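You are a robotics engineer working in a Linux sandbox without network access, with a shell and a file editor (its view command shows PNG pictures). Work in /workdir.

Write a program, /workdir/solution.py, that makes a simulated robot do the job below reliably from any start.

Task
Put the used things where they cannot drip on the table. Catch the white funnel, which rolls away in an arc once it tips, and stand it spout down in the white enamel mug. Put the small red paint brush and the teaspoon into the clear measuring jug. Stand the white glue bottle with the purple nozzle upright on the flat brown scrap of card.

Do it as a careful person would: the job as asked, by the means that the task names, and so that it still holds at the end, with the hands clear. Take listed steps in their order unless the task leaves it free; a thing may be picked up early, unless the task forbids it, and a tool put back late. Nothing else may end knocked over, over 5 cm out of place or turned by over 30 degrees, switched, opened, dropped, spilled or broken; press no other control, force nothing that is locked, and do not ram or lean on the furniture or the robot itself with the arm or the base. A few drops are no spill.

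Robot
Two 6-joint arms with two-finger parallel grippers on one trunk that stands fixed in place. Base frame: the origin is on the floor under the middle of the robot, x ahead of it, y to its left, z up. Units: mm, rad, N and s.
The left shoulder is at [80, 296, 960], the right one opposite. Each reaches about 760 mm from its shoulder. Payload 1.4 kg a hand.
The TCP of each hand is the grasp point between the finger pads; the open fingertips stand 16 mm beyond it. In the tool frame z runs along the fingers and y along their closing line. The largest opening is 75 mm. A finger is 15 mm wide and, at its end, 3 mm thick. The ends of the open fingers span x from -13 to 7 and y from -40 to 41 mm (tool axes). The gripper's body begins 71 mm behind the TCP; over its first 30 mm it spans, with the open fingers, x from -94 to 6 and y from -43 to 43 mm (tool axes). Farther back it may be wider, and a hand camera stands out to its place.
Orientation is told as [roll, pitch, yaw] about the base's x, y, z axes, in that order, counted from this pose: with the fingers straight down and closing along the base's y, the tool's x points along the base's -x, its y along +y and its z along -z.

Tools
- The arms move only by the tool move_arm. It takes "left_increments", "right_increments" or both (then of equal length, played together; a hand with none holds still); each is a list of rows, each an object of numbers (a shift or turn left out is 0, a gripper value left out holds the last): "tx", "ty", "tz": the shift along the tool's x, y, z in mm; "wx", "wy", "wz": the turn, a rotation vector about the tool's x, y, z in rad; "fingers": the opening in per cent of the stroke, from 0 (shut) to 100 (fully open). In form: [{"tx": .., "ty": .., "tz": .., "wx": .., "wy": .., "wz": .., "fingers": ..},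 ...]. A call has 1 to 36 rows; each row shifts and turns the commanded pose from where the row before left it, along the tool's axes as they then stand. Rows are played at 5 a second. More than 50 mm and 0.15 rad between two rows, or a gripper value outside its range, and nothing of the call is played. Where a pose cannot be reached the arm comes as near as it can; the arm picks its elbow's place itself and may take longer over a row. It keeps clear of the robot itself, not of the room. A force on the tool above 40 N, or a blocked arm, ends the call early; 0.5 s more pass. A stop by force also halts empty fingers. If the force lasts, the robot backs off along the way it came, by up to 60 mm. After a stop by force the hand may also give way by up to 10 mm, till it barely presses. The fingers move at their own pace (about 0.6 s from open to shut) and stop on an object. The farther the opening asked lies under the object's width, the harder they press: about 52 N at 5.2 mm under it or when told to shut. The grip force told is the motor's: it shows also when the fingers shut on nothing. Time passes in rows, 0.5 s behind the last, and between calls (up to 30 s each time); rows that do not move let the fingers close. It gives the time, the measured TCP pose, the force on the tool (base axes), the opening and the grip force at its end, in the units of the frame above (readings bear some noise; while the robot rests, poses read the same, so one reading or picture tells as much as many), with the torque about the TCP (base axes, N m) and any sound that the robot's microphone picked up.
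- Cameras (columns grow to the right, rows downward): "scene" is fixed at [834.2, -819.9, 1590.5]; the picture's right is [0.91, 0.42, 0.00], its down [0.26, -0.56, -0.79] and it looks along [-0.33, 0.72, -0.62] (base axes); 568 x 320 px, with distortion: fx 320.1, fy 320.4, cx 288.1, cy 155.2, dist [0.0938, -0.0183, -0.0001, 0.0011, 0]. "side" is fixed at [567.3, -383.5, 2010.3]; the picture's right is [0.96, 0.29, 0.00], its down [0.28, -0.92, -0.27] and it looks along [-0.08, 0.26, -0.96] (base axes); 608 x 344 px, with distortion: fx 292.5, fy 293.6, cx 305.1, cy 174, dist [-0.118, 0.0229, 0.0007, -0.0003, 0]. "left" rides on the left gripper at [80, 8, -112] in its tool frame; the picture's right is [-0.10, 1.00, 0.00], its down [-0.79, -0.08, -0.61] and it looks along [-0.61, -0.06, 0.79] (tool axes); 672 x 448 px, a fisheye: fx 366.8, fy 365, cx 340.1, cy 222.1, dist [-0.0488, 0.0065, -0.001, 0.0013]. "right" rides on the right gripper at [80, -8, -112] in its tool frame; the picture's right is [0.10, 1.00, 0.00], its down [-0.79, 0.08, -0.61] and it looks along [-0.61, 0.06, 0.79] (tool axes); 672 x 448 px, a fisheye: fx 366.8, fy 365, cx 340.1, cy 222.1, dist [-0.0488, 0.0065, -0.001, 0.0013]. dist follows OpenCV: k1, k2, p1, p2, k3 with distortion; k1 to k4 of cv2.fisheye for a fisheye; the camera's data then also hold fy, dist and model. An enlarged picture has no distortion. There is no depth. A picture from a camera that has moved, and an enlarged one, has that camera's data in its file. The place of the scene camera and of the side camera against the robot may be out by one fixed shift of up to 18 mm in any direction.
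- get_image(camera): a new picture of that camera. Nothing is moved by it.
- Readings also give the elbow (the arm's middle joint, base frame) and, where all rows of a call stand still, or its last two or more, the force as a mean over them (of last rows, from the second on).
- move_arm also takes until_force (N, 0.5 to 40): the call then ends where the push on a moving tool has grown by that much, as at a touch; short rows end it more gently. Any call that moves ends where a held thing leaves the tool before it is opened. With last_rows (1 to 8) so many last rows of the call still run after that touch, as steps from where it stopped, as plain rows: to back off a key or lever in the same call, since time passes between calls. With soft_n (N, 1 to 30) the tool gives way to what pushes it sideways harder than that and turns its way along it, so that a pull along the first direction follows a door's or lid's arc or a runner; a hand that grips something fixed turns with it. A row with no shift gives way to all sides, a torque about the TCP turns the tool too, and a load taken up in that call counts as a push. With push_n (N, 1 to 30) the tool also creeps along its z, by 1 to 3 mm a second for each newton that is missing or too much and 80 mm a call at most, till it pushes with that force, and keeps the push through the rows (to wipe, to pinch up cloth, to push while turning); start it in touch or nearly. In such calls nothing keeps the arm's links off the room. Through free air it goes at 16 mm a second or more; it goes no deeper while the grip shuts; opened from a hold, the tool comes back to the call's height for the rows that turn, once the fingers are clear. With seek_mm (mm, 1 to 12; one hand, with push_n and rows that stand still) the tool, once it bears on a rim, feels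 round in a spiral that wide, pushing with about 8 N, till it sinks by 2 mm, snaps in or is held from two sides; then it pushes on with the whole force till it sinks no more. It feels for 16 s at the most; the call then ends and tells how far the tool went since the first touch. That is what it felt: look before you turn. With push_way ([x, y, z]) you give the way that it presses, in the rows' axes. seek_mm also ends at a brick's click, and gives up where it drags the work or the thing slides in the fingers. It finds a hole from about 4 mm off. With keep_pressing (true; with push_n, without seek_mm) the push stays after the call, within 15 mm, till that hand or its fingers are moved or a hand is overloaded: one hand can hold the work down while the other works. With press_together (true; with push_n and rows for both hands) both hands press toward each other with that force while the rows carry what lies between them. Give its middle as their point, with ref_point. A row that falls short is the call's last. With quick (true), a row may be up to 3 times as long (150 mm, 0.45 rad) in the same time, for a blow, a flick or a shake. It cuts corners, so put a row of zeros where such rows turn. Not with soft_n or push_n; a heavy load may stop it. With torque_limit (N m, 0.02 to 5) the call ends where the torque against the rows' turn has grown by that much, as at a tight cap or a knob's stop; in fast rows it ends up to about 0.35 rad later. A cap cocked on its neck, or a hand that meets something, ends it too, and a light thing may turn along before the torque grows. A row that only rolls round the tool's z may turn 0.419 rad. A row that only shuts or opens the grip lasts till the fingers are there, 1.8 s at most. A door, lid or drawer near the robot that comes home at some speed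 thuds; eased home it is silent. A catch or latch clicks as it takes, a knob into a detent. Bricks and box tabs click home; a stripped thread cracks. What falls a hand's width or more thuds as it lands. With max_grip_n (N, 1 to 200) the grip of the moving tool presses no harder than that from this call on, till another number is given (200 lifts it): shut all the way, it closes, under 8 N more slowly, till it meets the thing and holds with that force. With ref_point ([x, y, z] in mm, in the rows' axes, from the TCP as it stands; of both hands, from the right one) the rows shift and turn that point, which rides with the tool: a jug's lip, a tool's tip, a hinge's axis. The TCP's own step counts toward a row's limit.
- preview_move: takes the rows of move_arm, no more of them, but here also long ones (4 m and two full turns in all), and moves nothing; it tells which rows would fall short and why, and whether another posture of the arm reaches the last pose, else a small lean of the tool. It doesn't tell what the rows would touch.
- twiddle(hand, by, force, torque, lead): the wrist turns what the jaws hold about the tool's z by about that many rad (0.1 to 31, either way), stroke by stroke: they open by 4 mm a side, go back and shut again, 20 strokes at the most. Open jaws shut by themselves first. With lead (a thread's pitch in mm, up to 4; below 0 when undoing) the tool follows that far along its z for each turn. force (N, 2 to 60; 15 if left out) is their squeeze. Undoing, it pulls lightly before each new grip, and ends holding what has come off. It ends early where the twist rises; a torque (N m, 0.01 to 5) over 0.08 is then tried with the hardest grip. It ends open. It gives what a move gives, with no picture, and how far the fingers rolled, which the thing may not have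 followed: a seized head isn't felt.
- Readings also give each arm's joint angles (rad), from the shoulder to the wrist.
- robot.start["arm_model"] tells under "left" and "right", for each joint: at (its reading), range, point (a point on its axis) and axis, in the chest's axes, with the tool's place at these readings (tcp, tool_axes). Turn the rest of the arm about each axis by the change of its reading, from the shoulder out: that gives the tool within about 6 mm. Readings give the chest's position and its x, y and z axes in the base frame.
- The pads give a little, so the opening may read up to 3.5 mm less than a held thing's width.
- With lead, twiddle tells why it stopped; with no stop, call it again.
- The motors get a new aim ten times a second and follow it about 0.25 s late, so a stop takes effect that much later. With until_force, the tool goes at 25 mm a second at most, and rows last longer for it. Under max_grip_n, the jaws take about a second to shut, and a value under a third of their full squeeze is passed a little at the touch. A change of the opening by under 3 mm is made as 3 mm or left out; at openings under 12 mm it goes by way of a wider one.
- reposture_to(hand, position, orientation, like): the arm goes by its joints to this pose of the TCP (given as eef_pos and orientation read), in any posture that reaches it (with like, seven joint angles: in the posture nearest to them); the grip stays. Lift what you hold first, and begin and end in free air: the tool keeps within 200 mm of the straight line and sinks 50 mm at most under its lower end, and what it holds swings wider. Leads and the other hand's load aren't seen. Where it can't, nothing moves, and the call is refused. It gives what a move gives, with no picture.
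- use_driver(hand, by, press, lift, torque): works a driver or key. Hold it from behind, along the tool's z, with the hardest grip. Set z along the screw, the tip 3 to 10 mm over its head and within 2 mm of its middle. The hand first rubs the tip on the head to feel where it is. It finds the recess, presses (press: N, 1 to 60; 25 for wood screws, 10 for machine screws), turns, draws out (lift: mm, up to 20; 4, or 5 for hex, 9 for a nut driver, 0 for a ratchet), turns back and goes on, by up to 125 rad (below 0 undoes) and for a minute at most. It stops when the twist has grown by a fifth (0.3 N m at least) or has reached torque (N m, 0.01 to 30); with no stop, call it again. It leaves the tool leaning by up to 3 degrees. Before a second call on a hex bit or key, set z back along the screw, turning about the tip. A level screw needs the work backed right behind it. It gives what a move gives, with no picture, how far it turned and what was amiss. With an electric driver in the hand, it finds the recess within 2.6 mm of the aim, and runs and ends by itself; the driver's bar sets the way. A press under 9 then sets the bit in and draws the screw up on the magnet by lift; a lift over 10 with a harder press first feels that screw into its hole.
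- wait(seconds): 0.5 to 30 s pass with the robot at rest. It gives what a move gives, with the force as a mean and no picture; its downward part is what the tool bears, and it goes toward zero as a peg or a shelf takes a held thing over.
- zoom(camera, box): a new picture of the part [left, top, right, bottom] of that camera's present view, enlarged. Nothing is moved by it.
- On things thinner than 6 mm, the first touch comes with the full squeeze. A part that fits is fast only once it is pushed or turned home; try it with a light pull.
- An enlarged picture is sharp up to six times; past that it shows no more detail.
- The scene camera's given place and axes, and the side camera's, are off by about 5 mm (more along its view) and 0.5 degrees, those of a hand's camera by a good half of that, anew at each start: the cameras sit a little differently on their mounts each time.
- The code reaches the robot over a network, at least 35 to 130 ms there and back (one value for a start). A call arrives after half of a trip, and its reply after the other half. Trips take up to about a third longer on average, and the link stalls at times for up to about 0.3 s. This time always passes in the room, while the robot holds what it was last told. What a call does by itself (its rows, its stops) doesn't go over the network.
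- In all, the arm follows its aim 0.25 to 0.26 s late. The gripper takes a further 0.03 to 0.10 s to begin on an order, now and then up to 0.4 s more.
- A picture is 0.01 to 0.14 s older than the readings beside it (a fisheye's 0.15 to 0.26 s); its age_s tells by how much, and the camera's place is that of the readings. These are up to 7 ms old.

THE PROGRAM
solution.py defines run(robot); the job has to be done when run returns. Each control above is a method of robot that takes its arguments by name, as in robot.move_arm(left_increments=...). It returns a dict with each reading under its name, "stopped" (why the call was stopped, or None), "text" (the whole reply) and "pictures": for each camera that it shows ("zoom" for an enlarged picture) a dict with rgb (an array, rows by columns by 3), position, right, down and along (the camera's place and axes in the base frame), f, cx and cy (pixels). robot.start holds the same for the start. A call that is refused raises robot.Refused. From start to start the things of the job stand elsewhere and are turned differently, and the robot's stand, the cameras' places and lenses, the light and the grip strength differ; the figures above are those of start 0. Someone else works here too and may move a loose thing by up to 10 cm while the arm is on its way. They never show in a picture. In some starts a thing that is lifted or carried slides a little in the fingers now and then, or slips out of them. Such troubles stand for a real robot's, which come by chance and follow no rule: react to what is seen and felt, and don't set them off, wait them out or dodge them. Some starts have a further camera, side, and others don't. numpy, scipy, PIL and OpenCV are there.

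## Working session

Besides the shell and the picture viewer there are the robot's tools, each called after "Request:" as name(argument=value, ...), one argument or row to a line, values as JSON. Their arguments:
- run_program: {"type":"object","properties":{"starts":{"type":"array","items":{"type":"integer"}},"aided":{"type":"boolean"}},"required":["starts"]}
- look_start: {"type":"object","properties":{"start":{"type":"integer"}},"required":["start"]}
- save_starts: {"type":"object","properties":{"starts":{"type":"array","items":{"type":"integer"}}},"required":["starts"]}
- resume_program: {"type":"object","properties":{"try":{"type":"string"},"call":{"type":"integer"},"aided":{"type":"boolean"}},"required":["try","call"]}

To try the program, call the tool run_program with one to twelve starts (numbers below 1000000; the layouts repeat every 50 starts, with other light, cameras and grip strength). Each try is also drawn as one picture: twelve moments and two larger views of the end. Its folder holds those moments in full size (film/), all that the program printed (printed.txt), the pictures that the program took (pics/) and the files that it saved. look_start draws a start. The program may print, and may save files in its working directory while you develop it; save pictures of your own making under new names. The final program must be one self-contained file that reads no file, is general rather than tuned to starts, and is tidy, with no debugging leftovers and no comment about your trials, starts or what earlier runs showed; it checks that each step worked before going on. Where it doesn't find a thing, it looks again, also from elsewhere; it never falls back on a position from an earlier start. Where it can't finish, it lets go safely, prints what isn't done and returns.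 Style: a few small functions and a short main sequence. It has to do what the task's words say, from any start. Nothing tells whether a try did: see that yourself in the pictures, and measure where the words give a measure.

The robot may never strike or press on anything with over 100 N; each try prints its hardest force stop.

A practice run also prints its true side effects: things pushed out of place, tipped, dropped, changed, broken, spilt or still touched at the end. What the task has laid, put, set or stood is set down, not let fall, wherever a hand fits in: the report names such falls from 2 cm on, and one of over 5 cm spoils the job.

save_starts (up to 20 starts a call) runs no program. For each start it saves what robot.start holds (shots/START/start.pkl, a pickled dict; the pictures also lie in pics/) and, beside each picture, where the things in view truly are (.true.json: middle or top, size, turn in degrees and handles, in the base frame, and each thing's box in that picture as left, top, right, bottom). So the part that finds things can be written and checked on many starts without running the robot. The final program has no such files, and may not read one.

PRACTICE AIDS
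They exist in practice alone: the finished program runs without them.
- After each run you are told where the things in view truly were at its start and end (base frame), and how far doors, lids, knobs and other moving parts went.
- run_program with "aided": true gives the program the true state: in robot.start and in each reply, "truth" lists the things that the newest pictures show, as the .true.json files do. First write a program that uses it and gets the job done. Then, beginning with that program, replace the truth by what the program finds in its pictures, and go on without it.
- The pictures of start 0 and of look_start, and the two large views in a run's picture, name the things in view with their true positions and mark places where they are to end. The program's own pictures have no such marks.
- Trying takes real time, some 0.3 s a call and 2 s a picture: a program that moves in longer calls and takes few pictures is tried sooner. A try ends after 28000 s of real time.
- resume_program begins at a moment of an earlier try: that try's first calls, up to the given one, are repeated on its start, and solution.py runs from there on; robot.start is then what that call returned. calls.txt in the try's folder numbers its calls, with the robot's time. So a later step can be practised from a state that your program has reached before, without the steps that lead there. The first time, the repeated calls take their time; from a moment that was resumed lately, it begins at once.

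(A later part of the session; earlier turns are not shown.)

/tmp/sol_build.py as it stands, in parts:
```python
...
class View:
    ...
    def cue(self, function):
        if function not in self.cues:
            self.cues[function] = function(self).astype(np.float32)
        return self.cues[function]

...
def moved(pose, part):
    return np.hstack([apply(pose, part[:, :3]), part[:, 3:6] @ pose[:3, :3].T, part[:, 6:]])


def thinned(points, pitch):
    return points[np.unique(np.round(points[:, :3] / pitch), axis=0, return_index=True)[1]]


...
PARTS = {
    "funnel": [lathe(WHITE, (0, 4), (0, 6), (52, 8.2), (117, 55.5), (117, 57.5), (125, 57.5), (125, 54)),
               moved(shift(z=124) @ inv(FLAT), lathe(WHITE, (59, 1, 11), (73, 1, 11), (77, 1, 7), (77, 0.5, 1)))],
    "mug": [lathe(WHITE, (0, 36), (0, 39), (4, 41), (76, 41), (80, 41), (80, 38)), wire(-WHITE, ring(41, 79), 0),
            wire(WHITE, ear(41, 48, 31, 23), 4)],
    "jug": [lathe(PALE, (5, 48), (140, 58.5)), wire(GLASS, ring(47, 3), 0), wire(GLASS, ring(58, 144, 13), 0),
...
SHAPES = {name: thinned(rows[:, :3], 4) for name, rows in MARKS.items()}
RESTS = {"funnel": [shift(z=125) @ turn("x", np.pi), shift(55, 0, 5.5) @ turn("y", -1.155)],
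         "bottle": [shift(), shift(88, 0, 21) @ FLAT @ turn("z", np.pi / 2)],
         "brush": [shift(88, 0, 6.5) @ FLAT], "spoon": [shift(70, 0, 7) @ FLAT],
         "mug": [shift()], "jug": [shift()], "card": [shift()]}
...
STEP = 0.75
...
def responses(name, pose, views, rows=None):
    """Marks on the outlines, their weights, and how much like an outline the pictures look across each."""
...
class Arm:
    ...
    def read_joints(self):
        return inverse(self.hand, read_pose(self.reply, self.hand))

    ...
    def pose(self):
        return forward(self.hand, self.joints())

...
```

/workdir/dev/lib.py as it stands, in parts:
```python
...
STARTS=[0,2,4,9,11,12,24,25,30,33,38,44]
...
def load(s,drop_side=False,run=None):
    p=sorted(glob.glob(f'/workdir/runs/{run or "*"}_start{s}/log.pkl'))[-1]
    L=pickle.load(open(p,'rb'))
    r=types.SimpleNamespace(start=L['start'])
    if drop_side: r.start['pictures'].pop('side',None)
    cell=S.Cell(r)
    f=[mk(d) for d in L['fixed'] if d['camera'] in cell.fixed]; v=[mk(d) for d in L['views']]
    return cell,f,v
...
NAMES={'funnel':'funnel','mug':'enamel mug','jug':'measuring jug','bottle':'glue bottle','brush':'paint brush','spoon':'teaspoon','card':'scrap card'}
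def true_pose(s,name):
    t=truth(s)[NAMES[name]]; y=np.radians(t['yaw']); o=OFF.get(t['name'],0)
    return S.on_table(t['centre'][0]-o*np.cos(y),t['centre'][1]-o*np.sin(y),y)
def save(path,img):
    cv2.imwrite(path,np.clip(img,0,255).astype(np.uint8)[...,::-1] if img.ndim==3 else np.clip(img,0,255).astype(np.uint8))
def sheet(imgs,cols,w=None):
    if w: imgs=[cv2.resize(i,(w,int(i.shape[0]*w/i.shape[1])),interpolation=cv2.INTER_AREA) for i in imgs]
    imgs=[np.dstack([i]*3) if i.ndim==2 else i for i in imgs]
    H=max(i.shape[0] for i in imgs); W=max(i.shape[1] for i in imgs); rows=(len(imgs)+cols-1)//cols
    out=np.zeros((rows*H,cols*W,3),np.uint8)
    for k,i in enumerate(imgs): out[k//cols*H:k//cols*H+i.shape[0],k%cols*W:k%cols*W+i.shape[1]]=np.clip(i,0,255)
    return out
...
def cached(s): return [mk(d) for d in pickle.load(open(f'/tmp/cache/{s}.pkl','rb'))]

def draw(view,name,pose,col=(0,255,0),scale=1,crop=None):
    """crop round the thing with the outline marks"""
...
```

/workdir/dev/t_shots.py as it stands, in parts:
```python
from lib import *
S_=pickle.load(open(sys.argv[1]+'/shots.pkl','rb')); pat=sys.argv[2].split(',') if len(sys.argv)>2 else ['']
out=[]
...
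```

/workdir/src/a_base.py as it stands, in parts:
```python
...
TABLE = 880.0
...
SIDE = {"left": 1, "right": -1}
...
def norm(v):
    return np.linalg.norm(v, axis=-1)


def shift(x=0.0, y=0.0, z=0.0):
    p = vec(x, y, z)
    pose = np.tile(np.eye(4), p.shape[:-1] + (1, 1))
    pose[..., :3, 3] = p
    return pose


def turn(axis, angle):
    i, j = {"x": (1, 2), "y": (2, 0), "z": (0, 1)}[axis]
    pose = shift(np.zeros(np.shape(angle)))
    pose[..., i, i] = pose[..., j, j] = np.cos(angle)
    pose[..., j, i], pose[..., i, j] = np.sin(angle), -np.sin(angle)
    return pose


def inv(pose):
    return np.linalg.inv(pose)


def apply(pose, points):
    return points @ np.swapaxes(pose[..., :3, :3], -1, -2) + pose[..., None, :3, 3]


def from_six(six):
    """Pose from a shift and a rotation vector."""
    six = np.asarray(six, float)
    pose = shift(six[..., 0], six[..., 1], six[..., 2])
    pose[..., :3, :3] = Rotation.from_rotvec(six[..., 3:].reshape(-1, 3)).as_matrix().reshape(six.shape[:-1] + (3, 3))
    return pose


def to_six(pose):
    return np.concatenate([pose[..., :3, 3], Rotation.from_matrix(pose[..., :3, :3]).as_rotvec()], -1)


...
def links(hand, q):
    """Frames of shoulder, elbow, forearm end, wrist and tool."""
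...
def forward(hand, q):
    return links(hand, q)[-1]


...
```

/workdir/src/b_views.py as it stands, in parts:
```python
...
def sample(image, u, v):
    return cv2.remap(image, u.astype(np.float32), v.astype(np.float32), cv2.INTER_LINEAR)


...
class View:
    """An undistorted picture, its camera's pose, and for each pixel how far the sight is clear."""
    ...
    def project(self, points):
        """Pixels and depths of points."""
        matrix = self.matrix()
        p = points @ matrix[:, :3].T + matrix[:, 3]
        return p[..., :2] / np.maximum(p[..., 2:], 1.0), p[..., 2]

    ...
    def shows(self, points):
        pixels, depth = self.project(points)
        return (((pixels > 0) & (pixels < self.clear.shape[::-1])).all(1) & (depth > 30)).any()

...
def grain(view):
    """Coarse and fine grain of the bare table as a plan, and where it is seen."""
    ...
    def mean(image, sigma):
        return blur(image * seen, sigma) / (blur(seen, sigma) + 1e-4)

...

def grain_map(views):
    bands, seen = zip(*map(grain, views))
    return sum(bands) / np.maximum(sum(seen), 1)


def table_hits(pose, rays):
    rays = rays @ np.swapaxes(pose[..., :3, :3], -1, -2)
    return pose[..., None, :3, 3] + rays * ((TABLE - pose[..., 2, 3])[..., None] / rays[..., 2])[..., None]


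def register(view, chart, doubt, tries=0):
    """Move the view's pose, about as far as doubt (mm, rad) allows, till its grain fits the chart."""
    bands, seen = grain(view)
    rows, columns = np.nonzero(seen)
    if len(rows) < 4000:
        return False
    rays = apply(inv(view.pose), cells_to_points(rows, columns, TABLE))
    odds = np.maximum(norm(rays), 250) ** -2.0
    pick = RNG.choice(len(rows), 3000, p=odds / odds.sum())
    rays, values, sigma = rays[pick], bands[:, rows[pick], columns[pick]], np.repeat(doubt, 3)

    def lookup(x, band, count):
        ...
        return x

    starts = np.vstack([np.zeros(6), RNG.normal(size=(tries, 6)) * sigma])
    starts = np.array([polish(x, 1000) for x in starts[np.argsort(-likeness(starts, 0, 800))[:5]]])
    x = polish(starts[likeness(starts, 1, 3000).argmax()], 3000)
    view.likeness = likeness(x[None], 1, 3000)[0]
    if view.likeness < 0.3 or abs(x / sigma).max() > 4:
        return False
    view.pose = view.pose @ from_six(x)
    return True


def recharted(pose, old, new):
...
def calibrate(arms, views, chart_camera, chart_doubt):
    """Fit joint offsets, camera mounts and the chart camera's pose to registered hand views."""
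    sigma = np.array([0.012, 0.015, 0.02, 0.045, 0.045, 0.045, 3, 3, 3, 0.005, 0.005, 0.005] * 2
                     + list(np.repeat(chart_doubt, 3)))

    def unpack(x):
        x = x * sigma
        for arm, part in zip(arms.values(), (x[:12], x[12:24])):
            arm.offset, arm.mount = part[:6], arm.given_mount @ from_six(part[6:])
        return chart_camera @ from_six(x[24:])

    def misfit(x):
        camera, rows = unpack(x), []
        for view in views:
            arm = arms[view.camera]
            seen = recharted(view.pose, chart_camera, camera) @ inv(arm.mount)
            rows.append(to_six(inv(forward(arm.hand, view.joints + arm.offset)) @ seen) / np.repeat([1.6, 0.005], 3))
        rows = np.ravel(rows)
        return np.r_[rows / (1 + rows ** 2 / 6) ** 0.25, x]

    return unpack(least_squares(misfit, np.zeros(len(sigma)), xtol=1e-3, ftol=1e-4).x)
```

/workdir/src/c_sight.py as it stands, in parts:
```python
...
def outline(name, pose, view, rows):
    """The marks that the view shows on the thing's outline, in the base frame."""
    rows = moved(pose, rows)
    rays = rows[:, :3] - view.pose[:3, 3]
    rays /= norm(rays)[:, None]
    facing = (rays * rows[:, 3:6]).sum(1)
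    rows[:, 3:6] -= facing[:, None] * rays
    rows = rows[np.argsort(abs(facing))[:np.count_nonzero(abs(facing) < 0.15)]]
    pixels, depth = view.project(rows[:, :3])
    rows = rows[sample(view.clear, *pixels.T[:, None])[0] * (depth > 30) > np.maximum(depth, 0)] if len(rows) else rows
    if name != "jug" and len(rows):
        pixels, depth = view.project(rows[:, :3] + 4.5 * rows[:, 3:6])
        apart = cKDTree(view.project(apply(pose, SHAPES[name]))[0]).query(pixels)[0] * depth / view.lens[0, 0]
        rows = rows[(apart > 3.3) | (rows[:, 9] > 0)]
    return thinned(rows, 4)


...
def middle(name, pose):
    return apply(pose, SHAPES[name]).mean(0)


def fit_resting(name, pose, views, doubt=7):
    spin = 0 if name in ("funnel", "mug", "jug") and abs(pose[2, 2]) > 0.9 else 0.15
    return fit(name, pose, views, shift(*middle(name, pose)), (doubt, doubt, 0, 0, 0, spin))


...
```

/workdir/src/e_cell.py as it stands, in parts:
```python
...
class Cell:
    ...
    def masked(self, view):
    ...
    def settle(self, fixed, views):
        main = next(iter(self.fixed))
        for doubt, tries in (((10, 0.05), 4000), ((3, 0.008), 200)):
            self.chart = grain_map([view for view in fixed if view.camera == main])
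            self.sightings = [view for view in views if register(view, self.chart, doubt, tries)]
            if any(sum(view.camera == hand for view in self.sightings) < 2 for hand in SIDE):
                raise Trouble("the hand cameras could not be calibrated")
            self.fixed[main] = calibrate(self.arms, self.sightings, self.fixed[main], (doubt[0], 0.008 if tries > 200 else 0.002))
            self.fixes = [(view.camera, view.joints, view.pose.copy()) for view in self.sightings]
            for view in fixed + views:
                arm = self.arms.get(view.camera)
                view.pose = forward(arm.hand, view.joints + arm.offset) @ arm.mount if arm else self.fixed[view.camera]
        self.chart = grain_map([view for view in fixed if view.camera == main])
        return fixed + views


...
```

View /tmp/a.png

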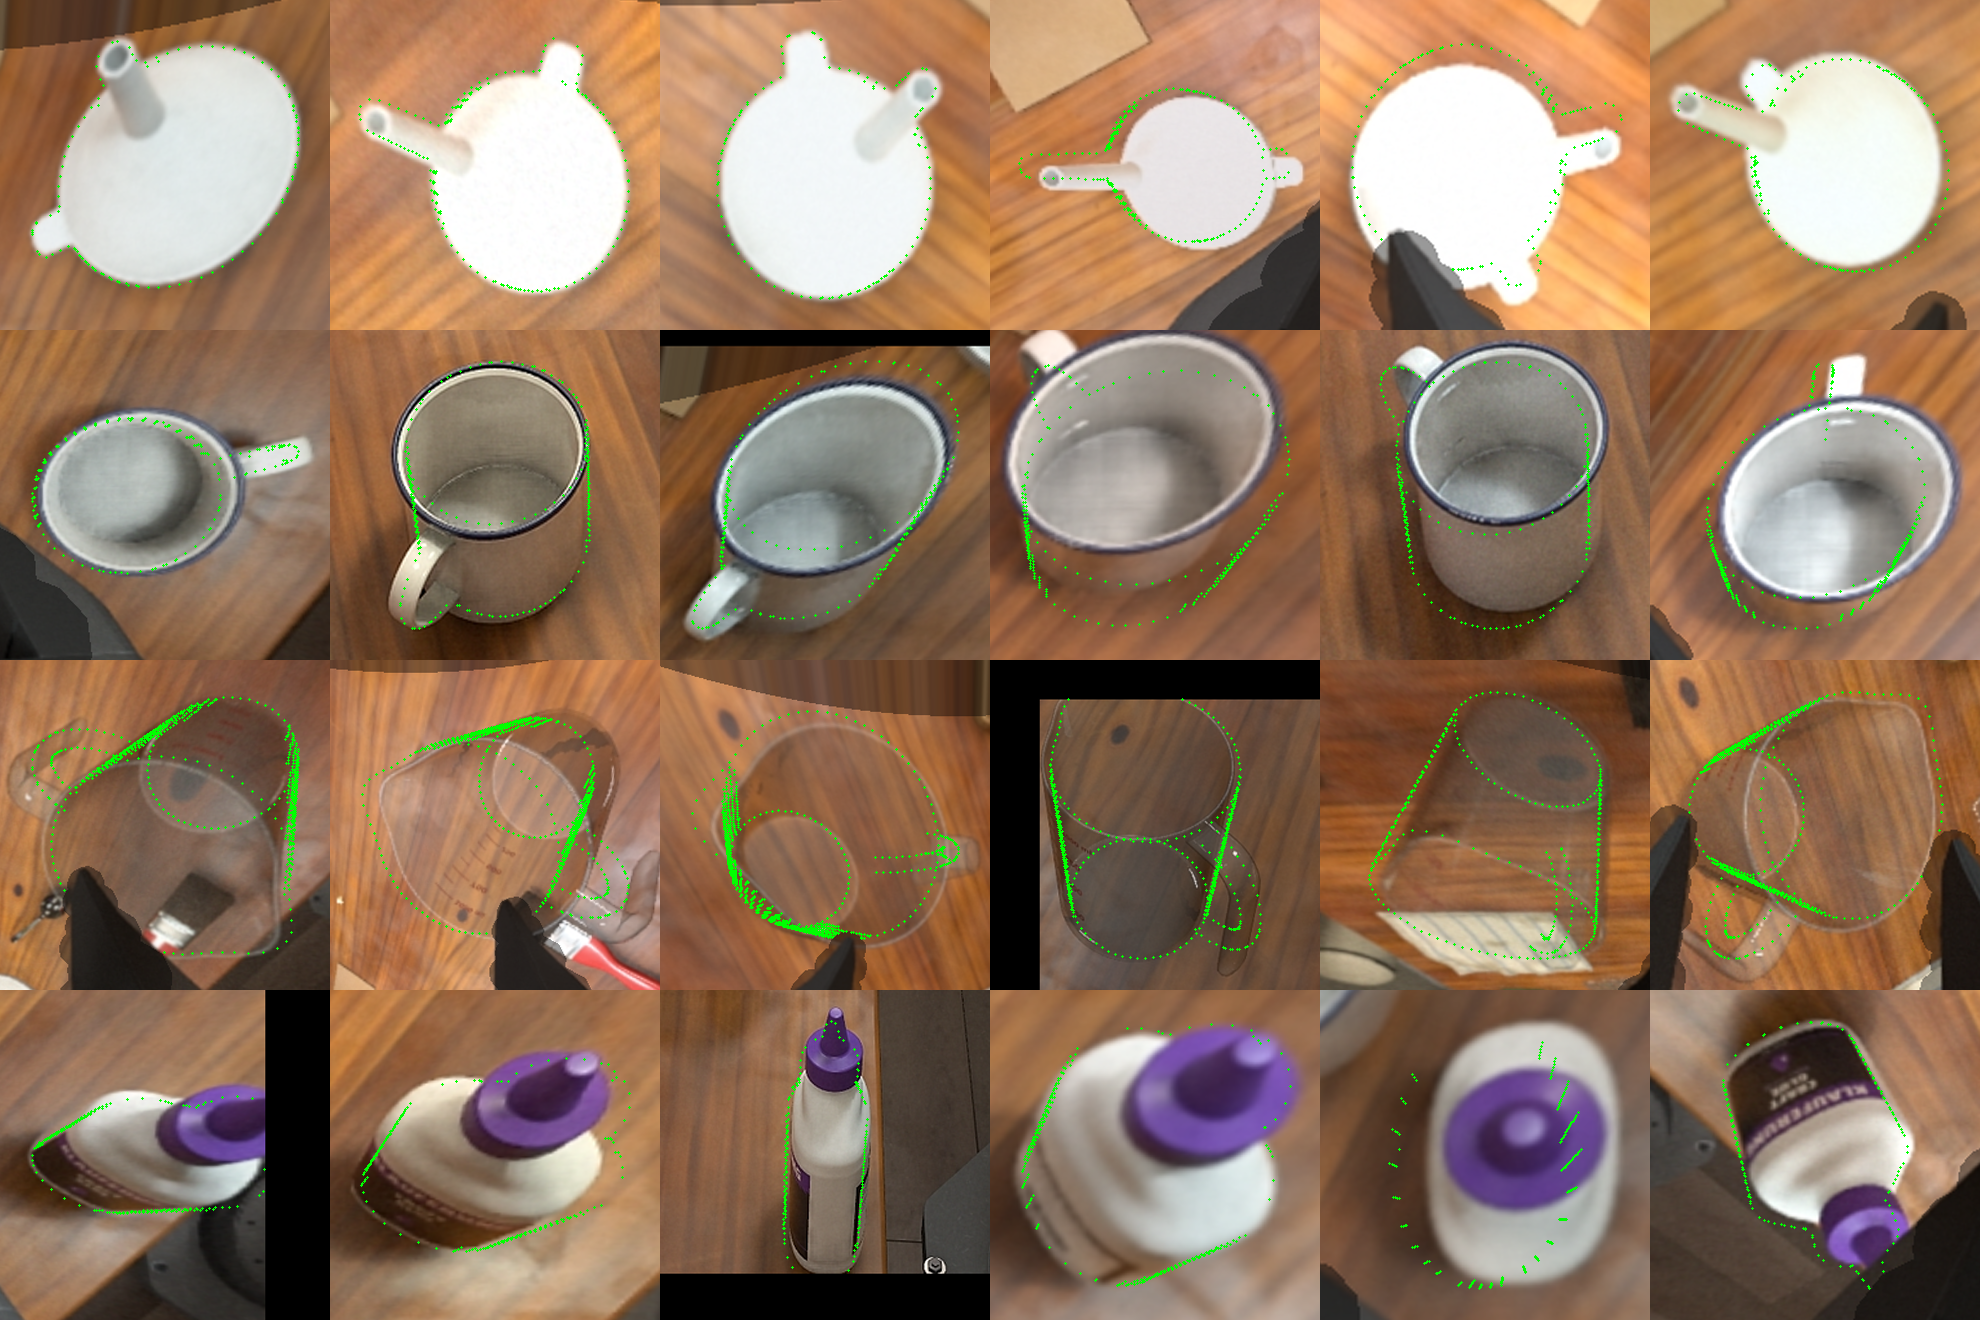

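```bash
cd /workdir && python - <<'EOF'
p='src/c_sight.py'; s=open(p).read()
s=s.replace('''    if name != "jug" and len(rows):
        pixels, depth = view.project(rows[:, :3] + 4.5 * rows[:, 3:6])
        apart = cKDTree(view.project(apply(pose, SHAPES[name]))[0]).query(pixels)[0] * depth / view.lens[0, 0]
        rows = rows[(apart > 3.3) | (rows[:, 9] > 0)]
    return thinned(rows, 4)
''','''    if not len(rows):
        return rows
    pixels, depth = view.project(rows[:, :3] + 4.5 * rows[:, 3:6])
    size = np.median(depth) / view.lens[0, 0]
    apart = cKDTree(view.project(apply(pose, SHAPES[name]))[0]).query(pixels)[0] * size
    outer = np.nonzero((apart > 3.3) | (rows[:, 9] > 0))[0]
    return rows[outer[np.unique(np.c_[pixels * size / 4, rows[:, 9]].round()[outer], axis=0, return_index=True)[1]]]
''')
open(p,'w').write(s)
EOF
cat > dev/t_fit.py <<'EOF'
from lib import *
allq=[];R={}
for s in STARTS:
    V=cached(s); t=time.time(); P=[];Q=[];o=[]; R[s]={}
    for name in NAMES:
        T=true_pose(s,name)@RESTS[name][0]
        p,m,w=fit_resting(name,T,V,9); p,m,w=fit_resting(name,p,V,4); R[s][name]=p
        P.append(middle(name,T)[:2]@[1,1j]); Q.append(middle(name,p)[:2]@[1,1j]); o.append('%s %.2f'%(name,m))
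    P,Q=np.array(P),np.array(Q); A=np.c_[Q-Q.mean(),np.ones(7)]; c=np.linalg.lstsq(A,P,rcond=None)[0]
    print(s,*o,'| shift %5.1f %5.1f'%((Q.mean()-c[1]).real,(Q.mean()-c[1]).imag),'scale %.3f rot %.2f'%(abs(c[0]),np.degrees(np.angle(c[0]))),'res',abs(A@c-P).round(1),'%.0fs'%(time.time()-t))
    cell,_,_=load(s); H=[v for v in V if v.camera in SIDE]
    for v in H:
        z=(v.pose[0,3]+1j*v.pose[1,3]-Q.mean())*c[0]+c[1]
        v.pose=shift(z.real,z.imag,TABLE+(v.pose[2,3]-TABLE)*abs(c[0]))@turn('z',np.angle(c[0]))@shift(*-v.pose[:3,3])@v.pose
    calibrate(cell.arms,H,next(iter(cell.fixed.values())),(1e-3,1e-6))
    allq+=[np.r_[np.degrees(a.offset),to_six(inv(a.given_mount)@a.mount)*[1,1,1,57,57,57]] for a in cell.arms.values()]
allq=np.array(allq); print(allq.mean(0)); print(allq.std(0)); print(allq[:,:9].round(1))
pickle.dump(R,open('/tmp/cache/fits.pkl','wb'))
EOF
cd dev && python t_fit.py
```

```text
0 funnel 0.70 mug 0.38 jug 0.54 bottle 0.53 brush 0.51 spoon 0.33 card 0.65 | shift  -0.6  -1.4 scale 1.002 rot 0.36 res [1.5 1.5 2.4 1.  2.3 4.4 2.2] 1s
2 funnel 0.72 mug 0.31 jug 0.52 bottle 0.51 brush 0.56 spoon 0.53 card 0.62 | shift   0.1  -2.1 scale 0.992 rot 0.00 res [0.7 1.2 1.5 0.7 2.  1.  0.6] 2s
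4 funnel 0.73 mug 0.44 jug 0.48 bottle 0.56 brush 0.54 spoon 0.35 card 0.68 | shift   4.0   3.0 scale 1.006 rot 0.01 res [0.9 1.2 2.  1.2 4.1 1.9 0.6] 1s
9 funnel 0.73 mug 0.37 jug 0.53 bottle 0.49 brush 0.54 spoon 0.53 card 0.70 | shift   0.5   7.7 scale 1.003 rot -0.47 res [1.1 1.  1.8 2.1 4.  0.9 0.7] 1s
11 funnel 0.70 mug 0.34 jug 0.51 bottle 0.55 brush 0.58 spoon 0.53 card 0.69 | shift  -6.3  -3.9 scale 0.995 rot 0.08 res [0.5 1.7 1.7 0.7 2.  1.7 1.5] 2s
12 funnel 0.74 mug 0.34 jug 0.51 bottle 0.50 brush 0.62 spoon 0.41 card 0.70 | shift  -2.7  -5.1 scale 0.999 rot 0.02 res [0.5 2.6 1.  1.9 3.6 1.4 1.1] 1s
24 funnel 0.70 mug 0.37 jug 0.54 bottle 0.41 brush 0.50 spoon 0.37 card 0.69 | shift -10.0  -6.0 scale 0.996 rot 0.49 res [0.5 1.9 1.3 1.5 2.4 1.8 1.4] 1s
25 funnel 0.73 mug 0.37 jug 0.49 bottle 0.56 brush 0.58 spoon 0.51 card 0.55 | shift   9.0  -8.9 scale 1.002 rot 0.75 res [0.6 1.7 1.9 0.2 2.1 0.4 1.3] 2s
30 funnel 0.73 mug 0.37 jug 0.52 bottle 0.44 brush 0.52 spoon 0.43 card 0.70 | shift  -4.9  -5.8 scale 0.997 rot 0.59 res [0.7 1.9 1.3 1.2 2.  1.4 0.7] 1s
33 funnel 0.74 mug 0.37 jug 0.50 bottle 0.55 brush 0.56 spoon 0.45 card 0.70 | shift   9.6   6.5 scale 0.995 rot -0.59 res [0.6 0.7 2.  2.1 2.  0.2 1.1] 2s
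38 funnel 0.73 mug 0.39 jug 0.52 bottle 0.55 brush 0.48 spoon 0.40 card 0.68 | shift  -0.8  -7.4 scale 1.001 rot 0.70 res [0.3 0.8 2.1 1.4 3.2 1.4 0.5] 1s
44 funnel 0.71 mug 0.42 jug 0.50 bottle 0.54 brush 0.53 spoon 0.40 card 0.69 | shift   0.3   3.8 scale 1.004 rot -0.03 res [0.9 0.9 2.2 1.5 4.  1.1 1.7] 1s
[-0.03 -0.12 -0.09  0.77  0.18 -0.32  0.34 -0.16  0.48 -0.01  0.03  0.01]
[0.55 0.92 1.4  2.06 1.34 1.85 1.56 2.94 3.39 0.16 0.15 0.13]
[[-0.1 -0.7  0.8 -1.1  0.3 -1.8 -0.1  2.3 -2.3]
 [-1.   0.1 -0.4  2.1  3.   2.5 -2.1 -2.3  3.2]
 [ 0.2 -0.2  0.1  1.2 -0.3 -0.5  2.6  0.   3.4]
 [ 0.6 -0.3  0.6  0.3 -0.5 -1.5  0.7 -1.2  4. ]
 [-0.5 -0.9  1.  -0.9  0.4  1.1  1.3  1.9 -5.6]
 [-0.8 -0.6  0.4 -0.2  2.7 -4.2  3.   1.6 -3.3]
 [-0.8  0.3 -0.9  1.7  2.1 -1.4 -1.1 -4.1 -0.4]
 [-0.5 -0.7  0.7 -0.5  0.3  2.   0.   2.2 -1.9]
 [ 0.2  0.6 -1.5  2.9 -0.2 -2.7  1.1 -1.9  3.8]
 [ 0.3  0.8 -1.   2.6  0.2 -0.4 -1.5 -3.7  5. ]
 [-0.1  0.8 -1.7  2.6  1.   1.4 -1.  -1.   0.2]
 [ 0.3  0.  -0.6  1.8 -0.2  0.1  0.9 -1.5  0.8]
 [ 0.1  1.1 -1.5  1.9  0.   0.9  1.5 -0.6  4.5]
 [ 0.9  2.1 -2.9  4.8 -2.2 -4.2  2.  -4.3  3.9]
 [ 0.1 -1.8  2.2 -3.4 -0.5 -1.8 -0.5  5.9 -7.2]
 [ 0.8 -0.6  0.8 -0.3 -1.5  1.   1.2  1.3 -1.9]
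 [ 0.4  0.1 -0.6  1.1 -1.1 -1.4  2.   0.7  1.1]
 [-0.   0.8 -1.9  3.3  1.   0.9 -0.2 -6.3  4.1]
 [-0.8 -1.3  1.6 -0.9  1.   0.8 -1.   2.5  0.2]
 [ 0.6 -2.   3.3 -4.3 -2.1  1.7 -1.2  5.  -4.5]
 [ 0.7 -0.7  0.6 -0.7 -1.7 -1.2 -2.8  2.5 -1.3]
 [-0.6  0.6 -1.6  3.   1.6  0.2  0.4 -2.5  4.2]
 [-0.1 -0.1  0.1  0.5 -0.   2.3 -0.2  1.7  0.3]
 [-0.4 -0.4  0.3  1.2  1.  -1.5  3.2 -2.2  1. ]]
```

```bash
cd /workdir && python - <<'EOF'
p='src/b_views.py'; s=open(p).read()
a=s.index('def grain_map'); b=s.index('def table_hits')
s=s[:a]+'''def grain_map(views):
    """The mean grain of several views, and where any of them sees it."""
    bands, seen = zip(*map(grain, views))
    return sum(bands) / np.maximum(sum(seen), 1), sum(seen) > 0


'''+s[b:]
s=s.replace('''def register(view, chart, doubt, tries=0):
    """Move the view's pose, about as far as doubt (mm, rad) allows, till its grain fits the chart."""
    bands, seen = grain(view)
''','''def register(views, chart, doubt, tries=0):
    """Move the pose that the views share, about as far as doubt (mm, rad) allows, till their grain fits the chart."""
    view, (bands, seen) = views[0], grain_map(views)
''')
s=s.replace('''    view.pose = view.pose @ from_six(x)
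    return True''','''    pose = view.pose @ from_six(x)
    for view in views:
        view.pose = pose
    return True''')
s=s.replace("sigma = np.array([0.012, 0.015, 0.02, 0.045,","sigma = np.array([0.012, 0.017, 0.022, 0.045,")
open(p,'w').write(s)
p='src/e_cell.py'; s=open(p).read()
s=s.replace("grain_map([view for view in fixed if view.camera == main])","grain_map([view for view in fixed if view.camera == main])[0]").replace("register(view, self.chart","register([view], self.chart")
s=s.replace("            self.fixes = [(view.camera, view.joints, view.pose.copy()) for view in self.sightings]\n","")
open(p,'w').write(s)
EOF
cat > dev/mkcache.py <<'EOF'
from lib import *
os.makedirs('/tmp/cache',exist_ok=True)
for s in STARTS[int(sys.argv[1])::2]:
    cell,f,v=load(s)
    for a in cell.arms.values():
        x=View(cell.robot.start['pictures'][a.hand],a.hand,a.pose()@a.mount); x.joints=a.read_joints(); v.append(cell.masked(x))
    cell.settle(f,v)
    m=next(iter(cell.fixed))
    res=[]
    for x in v:
        p=x.pose; res.append(norm(to_six(inv(p)@x.pose)[:3]) if register([x],cell.chart,(2,0.005),0) else -1)
    o=[x for x in f if x.camera!=m]; ok=register(o,cell.chart,(8,0.01),600)
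    print(s,ok,round(float(o[0].likeness),2),np.array(res).round(1),[round(float(getattr(x,'likeness',0)),2) for x in v[-2:]])
    for x in f+v: x.cues={}
    pickle.dump([x.__dict__ for x in f+v],open(f'/tmp/cache/{s}.pkl','wb'))
EOF
cd dev && (python mkcache.py 0 > /tmp/o1 & python mkcache.py 1 > /tmp/o2; wait; cat /tmp/o1 /tmp/o2) && python t_fit.py | cut -d'|' -f2 | head -14
```

```text
0 True 0.75 [1.3 0.6 1.3 0.5 0.8 1.5 0.2 0.5 0.3 0.4 0.3 2.7] [0.34, 0.38]
4 True 0.71 [ 0.4  0.6  0.9  0.8  0.7  1.2  0.3  0.2  0.9  0.9  1.7 -1. ] [0.34, 0.29]
11 True 0.73 [0.5 1.1 0.6 0.1 0.4 1.1 0.6 0.7 0.6 0.4 1.4 1.8] [0.36, 0.37]
24 True 0.73 [ 0.5  0.6  0.6  0.3  0.7  0.7  0.5  0.5  0.5  0.4 -1.   2. ] [0.25, 0.37]
30 True 0.72 [0.5 0.7 0.3 0.6 0.5 1.4 0.8 1.2 0.7 1.  0.4 2.4] [0.41, 0.5]
38 True 0.71 [1.1 0.6 0.7 0.5 0.5 1.6 0.9 1.1 0.9 1.1 0.8 3.1] [0.32, 0.34]
2 True 0.72 [0.5 0.3 0.5 0.7 0.9 1.2 0.9 0.5 0.4 0.8 3.  1.7] [0.4, 0.36]
9 True 0.69 [ 0.7  0.3  1.   0.2  0.6  0.7  0.6  0.7  0.6  0.4 -1.  -1. ] [0.27, 0.25]
12 True 0.77 [0.8 1.1 0.7 0.9 1.  1.2 1.  0.7 0.8 0.7 0.3 1.3] [0.61, 0.51]
25 True 0.72 [ 1.3  0.8  1.3  0.4  1.1  0.3  0.3  0.7  0.7  0.4  1.1 -1. ] [0.39, 0.08]
33 True 0.72 [0.9 1.  0.5 0.7 0.6 0.9 0.4 1.2 0.7 0.7 1.5 1. ] [0.32, 0.41]
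44 True 0.71 [ 0.3  0.6  0.6  0.3  0.4  1.3  0.3  0.6  0.6  0.1 -1.  -1. ] [0.2, 0.1]
 shift  -1.0  -0.7 scale 1.000 rot 0.34 res [1.3 1.4 2.  1.  2.  4.3 1.7] 1s
 shift   0.2  -0.7 scale 0.990 rot -0.04 res [0.9 1.5 1.3 1.1 1.9 0.4 1.3] 2s
 shift   3.9   4.2 scale 1.004 rot -0.03 res [1.2 1.6 1.7 1.2 4.2 1.7 0.9] 1s
 shift  -0.0   7.0 scale 0.998 rot -0.54 res [0.8 0.9 2.  1.4 3.4 0.4 0.4] 2s
 shift  -6.0  -4.6 scale 0.992 rot 0.08 res [0.7 1.5 1.6 0.7 1.6 2.1 1.6] 2s
 shift  -1.7  -6.9 scale 0.999 rot 0.22 res [0.7 2.2 0.3 2.8 4.3 4.9 0.8] 1s
 shift  -9.9  -7.2 scale 0.996 rot 0.53 res [0.5 2.1 1.3 1.3 2.3 1.4 1.5] 1s
 shift   8.7  -8.6 scale 1.001 rot 0.71 res [0.9 1.8 1.7 0.2 2.3 0.9 1. ] 2s
 shift  -4.1  -6.7 scale 0.999 rot 0.68 res [1.1 1.6 2.1 1.3 1.8 1.6 1.2] 1s
 shift   9.5   7.6 scale 0.994 rot -0.63 res [0.6 0.8 2.2 2.  2.2 0.5 1.2] 2s
 shift  -1.2  -7.9 scale 0.999 rot 0.72 res [0.4 0.7 2.4 1.1 3.3 1.2 0.6] 1s
 shift   0.2   3.9 scale 1.005 rot 0.00 res [0.6 2.1 2.5 1.4 4.3 1.9 2.9] 1s
[-0.02  0.02 -0.43  1.    0.17 -0.31  0.34 -0.01  0.91 -0.02  0.02  0.01]
[0.58 1.05 1.74 2.26 1.34 1.81 1.62 2.77 3.59 0.16 0.15 0.13]
```

```bash
cd /workdir && cat > dev/t_model.py <<'EOF'
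from lib import *
def grav(h,q):
    # gravity moments about joints (arbitrary units)
    fr=links(h,q); pts=[(fr[0]@shift(z=130),1.2),(fr[1]@shift(z=126),1.0),(fr[2]@shift(z=50),0.5),(fr[3],0.4),(fr[4]@shift(-30,0,-110),0.7)]
    axes=[(fr[0],1,0),(fr[1],1,1),(fr[2],1,2),(fr[3]@turn('z',0),0,4),(fr[4]@shift(-44),2,4)]
    out=[0]
    for F,a,k in axes:
        out.append(sum(np.cross(p[:3,3]-F[:3,3],[0,0,-9.81e-3*m])@F[:3,a] for p,m in pts[k:]))
    out[4]*=-1
    return np.array(out)
for mode in ('off','off+shift','off+sag','off+bias'):
  tot=[]
  for run in sys.argv[1:]:
    S_=pickle.load(open(run+'/shots.pkl','rb')); arms=S_[0]['arms']
    for h in SIDE:
        off,mount,given=arms[h]
        D=[(d['joints'],d['pose'],d.get('bias',np.zeros(6)),sh['tag']) for sh in S_ for d in sh['views'] if d['camera']==h and d.get('ok') and d['likeness']>0.45 and any(k in sh['tag'] for k in ('survey','pre','hover_f','after'))]
        G=np.array([grav(h,d[0]) for d in D])
        sig=np.r_[[0.012,0.017,0.022,0.045,0.045,0.045,3,3,3,.005,.005,.005],[8,8,3] if 'shift' in mode else [1e-6]*3,[0.003,0.003,0.003,0.03,0.03,0.03] if 'sag' in mode else [1e-9]*6,[0.5]*6 if 'bias' in mode else [1e-9]*6]
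        def res(x):
            x=x*sig
            return np.array([to_six(inv(shift(*x[12:15])@forward(h,d[0]+x[:6]+x[15:21]*g+x[21:27]*d[2]))@d[1]@inv(given@from_six(x[6:12]))) for d,g in zip(D,G)])
        x=least_squares(lambda x:np.r_[(res(x)/np.repeat([1.2,0.004],3)).ravel(),x],np.zeros(len(sig))).x; r=res(x); x=x*sig
        tot.append([np.sqrt((r[:,:3]**2).sum(1).mean()),np.degrees(np.sqrt((r[:,3:]**2).sum(1).mean()))])
        print(mode,run[-7:],h[0],len(D),np.round(tot[-1],2),'max',norm(r[:,:3]).max().round(1),np.degrees(x[:6]).round(1),x[6:9].round(1),x[12:15].round(1) if 'shift' in mode else np.degrees(x[15:21]).round(2) if 'sag' in mode else x[21:].round(1) if 'bias' in mode else '')
  print(mode,np.mean(tot,0))
EOF
cd dev && python t_model.py ../runs/013_start{0,5,10,23}
```

```text
off _start0 l 7 [1.1  0.13] max 1.7 [-0.3 -0.7  0.8 -1.2  0.2 -1.6] [-0.6  1.6 -0.5] 
off _start0 r 11 [2.78 0.42] max 5.8 [-1.1  0.1  0.4  1.5  3.1  2.7] [-1.6 -0.3  1.4] 
off _start5 l 7 [0.69 0.17] max 0.9 [-0.2 -0.1  0.6  0.5 -0.3 -0.4] [-1.4  1.2  2.1] 
off _start5 r 11 [1.49 0.29] max 2.6 [ 0.1 -0.2  0.2  1.5 -1.1  1. ] [ 1.2  0.5 -2.5] 
off start10 l 7 [1.3  0.24] max 2.0 [0.4 0.2 0.  2.2 0.  1.8] [ 3.9 -3.6  2.1] 
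off start10 r 9 [2.06 0.23] max 3.1 [ 0.5 -0.6  0.8 -2.   0.8 -0.2] [ 3.   1.4 -2.9] 
off start23 l 7 [1.04 0.19] max 1.4 [-0.6  0.   0.1  2.2  0.7  2.2] [ 0.5 -4.  -5.2] 
off start23 r 13 [1.58 0.25] max 2.6 [ 0.4  0.3 -0.3  2.3 -0.8 -2.1] [ 1.2  2.5 -1.3] 
off [1.51 0.24]
off+shift _start0 l 7 [0.63 0.12] max 0.8 [-0.4 -0.1 -0.2 -0.8  0.3 -1.8] [0.1 0.1 1.2] [-3.3  1.8  0.9]
off+shift _start0 r 11 [1.95 0.42] max 4.3 [-1.1 -0.7  1.   1.6  3.1  2.7] [-1.6  0.5  0.4] [ 4.5  0.2 -3. ]
off+shift _start5 l 7 [0.63 0.17] max 1.0 [-0.2 -0.   0.4  0.7 -0.3 -0.4] [-1.4  1.4  1.7] [ 0.4 -0.1 -1.3]
off+shift _start5 r 11 [1.13 0.29] max 2.1 [ 0.2 -0.5  0.4  1.6 -1.2  1.1] [ 1.3  1.  -2.9] [ 2.  -0.6 -1.4]
off+shift start10 l 7 [1.25 0.24] max 2.0 [ 0.5 -0.1  0.3  2.2 -0.   1.9] [ 3.6 -2.8  0.9] [ 1.9 -0.9 -1.3]
off+shift start10 r 9 [1.4  0.23] max 1.9 [ 0.5  0.1 -0.1 -1.8  0.8 -0.2] [ 2.5  1.  -1.6] [-3.9 -0.7  1.4]
off+shift start23 l 7 [0.98 0.19] max 1.2 [-0.5  0.  -0.   2.3  0.6  2.3] [ 0.4 -4.  -5.2] [ 0.1 -0.8 -0.3]
off+shift start23 r 13 [1.18 0.24] max 1.8 [ 0.3 -0.  -0.2  2.6 -0.7 -2.2] [ 1.6  3.  -2.2] [ 2.1  1.1 -2.7]
off+shift [1.14 0.24]
off+sag _start0 l 7 [0.83 0.1 ] max 1.3 [-0.3 -1.2  0.5 -1.1  0.2 -1.6] [-0.5  1.4 -0.2] [0.   0.05 0.05 0.06 0.5  0.5 ]
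off+sag _start0 r 11 [2.15 0.34] max 4.3 [-1.1 -0.  -0.5  1.1  3.1  2.7] [-1.4 -0.5  2.1] [-0.   -0.    0.17  0.67 -0.58  0.81]
off+sag _start5 l 7 [0.66 0.14] max 1.0 [-0.2 -0.3  0.5  0.3 -0.3 -0.3] [-1.5  1.   2.2] [ 0.    0.02  0.03  0.24 -0.14 -0.13]
off+sag _start5 r 11 [1.33 0.26] max 2.6 [ 0.  -0.5 -0.2  1.3 -1.1  0.9] [ 1.4  0.3 -2. ] [ 0.    0.03  0.07  0.36 -0.3   0.74]
off+sag start10 l 7 [1.29 0.2 ] max 1.9 [0.4 0.2 0.1 2.  0.  1.8] [ 3.9 -3.4  1.9] [-0.   -0.01  0.01  0.1  -1.   -0.85]
off+sag start10 r 9 [1.63 0.24] max 2.2 [ 0.5 -1.2  0.3 -1.9  0.8 -0.2] [ 3.1  1.3 -2.6] [ 0.    0.06  0.09 -0.09  0.38  0.18]
off+sag start23 l 7 [1.01 0.17] max 1.4 [-0.6 -0.1 -0.2  2.1  0.6  2.2] [ 0.4 -4.  -5.3] [-0.    0.02  0.05  0.11 -0.4  -0.33]
off+sag start23 r 13 [1.33 0.2 ] max 2.4 [ 0.4  0.2 -0.3  2.  -0.8 -2.2] [ 1.4  2.3 -0.7] [ 0.    0.01  0.    0.54 -0.35  0.21]
off+sag [1.28 0.21]
off+bias _start0 l 7 [0.83 0.13] max 1.1 [-0.3 -0.7  0.8 -1.2  0.2 -1.6] [-0.5  1.6 -0.5] [-0.1  0.1 -0.2 -0.1  0.  -0. ]
off+bias _start0 r 11 [2.21 0.34] max 4.2 [-1.1  0.   0.4  1.4  3.1  2.7] [-1.3 -0.2  1.6] [-0.6 -0.2 -0.2 -0.6 -0.1  0.1]
off+bias _start5 l 7 [0.72 0.14] max 1.0 [-0.2 -0.1  0.7  0.5 -0.3 -0.4] [-1.4  1.1  2.1] [-0.1  0.   0.2 -0.   0.1 -0. ]
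off+bias _start5 r 11 [1.43 0.27] max 2.7 [ 0.1 -0.2  0.2  1.5 -1.1  1. ] [ 1.1  0.4 -2.4] [ 0.1  0.   0.2 -0.2 -0.2 -0.1]
off+bias start10 l 7 [1.06 0.22] max 1.7 [0.4 0.1 0.  2.2 0.  1.8] [ 4.  -3.6  2.2] [-0.5 -0.   0.1 -0.1  0.   0.1]
off+bias start10 r 9 [1.65 0.2 ] max 3.0 [ 0.5 -0.6  0.8 -2.1  0.8 -0.2] [ 3.1  1.9 -3.3] [-0.6  0.1 -0.2  0.2 -0.2 -0.2]
off+bias start23 l 7 [0.92 0.17] max 1.4 [-0.6  0.   0.   2.2  0.7  2.2] [ 0.4 -4.  -5. ] [-0.  -0.1 -0.1  0.  -0.4  0.1]
off+bias start23 r 13 [1.41 0.19] max 2.3 [ 0.5  0.3 -0.2  2.3 -0.8 -2.1] [ 1.2  2.5 -1.4] [-0.2 -0.1  0.  -0.2 -0.4 -0.1]
off+bias [1.28 0.21]
```

```bash
cd /workdir && cat > dev/t_shape.py <<'EOF'
from lib import *
R=pickle.load(open('/tmp/cache/fits.pkl','rb')); names=sys.argv[1].split(',')
acc={n:[] for n in names}; BG=[]
for s in STARTS:
    V=cached(s)
    for name in names:
        p=fit_resting(name,R[s][name],V,3)[0]
        for k,part in enumerate(PARTS[name]):
            for v in V:
                if not v.shows(apply(p,SHAPES[name][::25])): continue
                own,w,ans=responses(name,p,[v],part)
                if len(own)==0: continue
                loc=moved(inv(p),own); px,_=v.project(own[:,None,:3]+np.array([-2.,0,2])[:,None]*own[:,None,3:6]); c=sample(v.cue(logs),px[...,0],px[...,1])
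                px,_=v.project(own[:,None,:3]+(np.array([-2.,0,2])+9)[:,None]*own[:,None,3:6]); b=sample(v.cue(logs),px[...,0],px[...,1])
                f=(lambda c:c[:,1]-(c[:,0]+c[:,2])/2) if part[0,9] else (lambda c:c[:,0]-c[:,2])
                acc[name].append((np.full(len(w),k),loc,w,ans,f(c),f(b)))
for name in names:
    K,L,W,A,D,B=[np.concatenate(c) for c in zip(*acc[name])]
    for k in range(len(PARTS[name])):
        m=(K==k)&(W>0); d,b=D[m],B[m]; b=b[norm(b)<np.percentile(norm(b),85)]
        mu=np.median(d,0); C=np.cov(b.T)+0.25*np.cov(d[norm(d-mu)<np.percentile(norm(d-mu),85)].T)+1e-4*np.eye(3); w=np.linalg.solve(C,mu); w=w/(w@mu)*2
        def sc(w): f=lambda x:x/(1+abs(x)); return '%.2f/%.2f'%(f(d@w).mean(),f(B[m]@w).std())
        print(name,k,m.sum(),'mu',mu,'lda',w.round(1),sc(w),'now',PARTS[name][k][0,6:9],sc(PARTS[name][k][0,6:9]))
        o=[]
        ax=0 if name=='card' else 2
        for z in np.unique(np.round(L[m,ax]/10)):
            mm=m&(np.round(L[:,ax]/10)==z)
            if W[mm].sum()<40: continue
            pr=(A[mm]*W[mm,None]).sum(0)/W[mm].sum(); pr=pr[18:39]; i=pr.argmax(); i=np.clip(i,1,19); off=(i-10+(pr[i-1]-pr[i+1])/(2*(pr[i-1]-2*pr[i]+pr[i+1])-1e-9))*STEP
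            o.append('%d:%+.1f(%.2f)'%(z*10,off,pr[i]))
        print('    ',*o)
EOF
cd dev && (python t_shape.py funnel,mug,jug > /tmp/o1 & python t_shape.py bottle,brush,spoon,card > /tmp/o2; wait; cat /tmp/o1 /tmp/o2)
cat > t_over.py <<'EOF'
from lib import *
R=pickle.load(open('/tmp/cache/fits.pkl','rb'))
out=[]
for name in sys.argv[1].split(','):
    c=[]
    for s in STARTS:
        V=cached(s); T=fit_resting(name,R[s][name],V,3)[0]
        for v in V:
            p,d=v.project(apply(T,SHAPES[name]))
            if d.min()>30 and (sample(v.clear,*p.T[:,None])[0]>2900).mean()>0.93:
                k=v.lens[0,0]/d.mean()*(v.camera not in SIDE and 1.6 or 1); 
                if len(c)<6 or k>c[5][0]: c.append((k,draw(v,name,T,crop=330)[0])); c.sort(key=lambda x:-x[0])
    out+=[x[1] for x in c[:6]]
save('/tmp/a.png',sheet(out,6))
EOF
python t_over.py jug,bottle,brush,spoon
```

```text
funnel 0 14546 mu [0.29 0.55 0.81] lda [-3.7  3.1  1.7] 0.62/0.14 now [-2.5  0.   5. ] 0.72/0.20
     0:+0.9(0.70) 10:+0.6(0.67) 20:+0.6(0.67) 30:+0.7(0.67) 40:+0.7(0.68) 50:+1.2(0.65) 60:+0.5(0.73) 70:+0.4(0.73) 80:+0.3(0.72) 90:+0.5(0.70) 100:+0.6(0.66) 110:+1.4(0.67) 120:+0.1(0.65)
funnel 1 2068 mu [0.35 0.61 0.87] lda [-3.3  2.9  1.6] 0.62/0.13 now [-2.5  0.   5. ] 0.73/0.19
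     120:+0.1(0.66)
mug 0 10886 mu [0.22 0.39 0.55] lda [-2.5  2.7  2.7] 0.53/0.24 now [-2.5  0.   5. ] 0.53/0.26
     0:-0.1(0.50) 10:-0.1(0.42) 20:-0.1(0.47) 30:-0.2(0.47) 40:+0.0(0.48) 50:+1.1(0.45) 60:+2.0(0.45) 70:+3.2(0.54) 80:+2.7(0.58)
mug 1 13102 mu [0.04 0.06 0.07] lda [-44.3  24.4  31.2] 0.39/0.37 now [ 2.5 -0.  -5. ] -0.12/0.14
     80:+4.6(0.09)
mug 2 2717 mu [0.08 0.23 0.37] lda [-9.   7.7  2.7] 0.54/0.29 now [-2.5  0.   5. ] 0.49/0.27
     20:+1.0(0.51) 30:+1.2(0.42) 40:-0.4(0.30) 50:-0.7(0.41) 60:+0.6(0.53) 70:+2.3(0.60)
jug 0 8342 mu [-0.14 -0.11 -0.07] lda [-18.5   5.7  -0. ] 0.53/0.35 now [-6.  0.  5.] 0.19/0.22
     10:-1.5(0.23) 20:-1.3(0.30) 30:-1.9(0.33) 40:-2.5(0.31) 50:-2.6(0.31) 60:-2.7(0.31) 70:-2.8(0.29) 80:-2.8(0.29) 90:-2.5(0.27) 100:-2.0(0.22) 110:-1.3(0.20) 120:+3.5(0.26) 130:+3.1(0.31) 140:+2.4(0.33)
jug 1 16141 mu [0.   0.01 0.02] lda [-118.9  -29.3  156. ] 0.28/0.57 now [-8.  0. 20.] 0.15/0.28
     0:-0.0(0.18)
jug 2 15504 mu [0.03 0.07 0.12] lda [-17.2  -1.5  21.9] 0.42/0.31 now [-8.  0. 20.] 0.41/0.34
     140:+0.0(0.40)
jug 3 3070 mu [-0.01  0.    0.02] lda [-142.8  122.8    5.6] 0.32/0.67 now [-6.  0.  5.] 0.13/0.28
     40:-1.9(0.05) 50:-0.5(0.02) 60:+9.3(0.10) 70:+1.5(0.15) 80:-0.2(0.20) 90:+0.2(0.18) 100:+3.7(0.18) 110:+8.5(0.18) 120:+7.0(0.19) 130:+6.7(0.30)
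bottle 0 1775 mu [-0.07 -0.08  0.59] lda [ 1.1 -3.1  3.1] 0.64/0.17 now [-1. -5.  6.] 0.75/0.23
     130:-0.4(0.67) 140:+0.2(0.68) 150:+0.2(0.68) 160:+0.9(0.69) 170:+1.3(0.64)
bottle 1 8056 mu [0.17 0.33 0.51] lda [-6.5  3.9  3.6] 0.49/0.21 now [-6.  0.  5.] 0.45/0.24
     0:+1.0(0.37) 10:+0.9(0.22) 20:+0.5(0.23) 30:+0.7(0.29) 40:+0.4(0.33) 50:+0.8(0.38) 60:+0.9(0.39) 70:+1.5(0.40) 80:+1.6(0.42) 90:+1.2(0.43) 100:+0.2(0.42) 110:-1.4(0.46) 120:-0.6(0.51) 130:-0.1(0.54)
brush 0 5015 mu [-0.22 -0.13 -0.05] lda [-7.8 -5.5  8.3] 0.48/0.28 now [-6.  0.  5.] 0.41/0.21
     0:+1.1(0.39) 10:+1.3(0.39) 20:+1.1(0.40) 30:+1.1(0.41) 40:-0.0(0.38) 50:-1.2(0.41) 60:-1.2(0.39) 70:+4.1(0.15)
brush 1 5019 mu [ 0.33 -0.02  0.09] lda [ 4.5 -6.8  4.4] 0.63/0.16 now [ 7. -7.  0.] 0.58/0.17
     80:+0.0(0.62) 90:+0.8(0.66) 100:+1.1(0.64) 110:+1.4(0.65) 120:+2.3(0.64) 130:+2.5(0.66) 140:+2.2(0.68) 150:+1.4(0.67) 160:+1.3(0.68) 170:+1.7(0.63) 180:+0.5(0.56)
spoon 0 8217 mu [-0.24 -0.14 -0.07] lda [-13.6   7.    2.7] 0.56/0.28 now [-6.  0.  5.] 0.44/0.21
     0:-0.4(0.37) 10:-0.7(0.39) 20:+0.2(0.37) 30:+0.6(0.38) 40:+1.0(0.33) 50:+0.5(0.35) 60:+0.6(0.38) 70:+0.5(0.38) 80:+0.6(0.37) 90:+0.7(0.33) 100:+0.8(0.30) 110:+0.8(0.33) 120:+0.6(0.38) 130:-0.0(0.41) 140:+0.1(0.33)
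card 0 8815 mu [0.15 0.29 0.38] lda [-6.8 10.1  0.4] 0.60/0.21 now [-8. 14.  0.] 0.66/0.26
     -60:-1.2(0.52) -50:-0.9(0.68) -40:-0.9(0.68) -30:-0.9(0.69) -20:-0.8(0.69) -10:-0.8(0.67) 0:-0.8(0.66) 10:-0.8(0.70) 20:-0.8(0.71) 30:-0.8(0.70) 40:-0.8(0.69) 50:-0.8(0.68) 60:-1.0(0.56)
```

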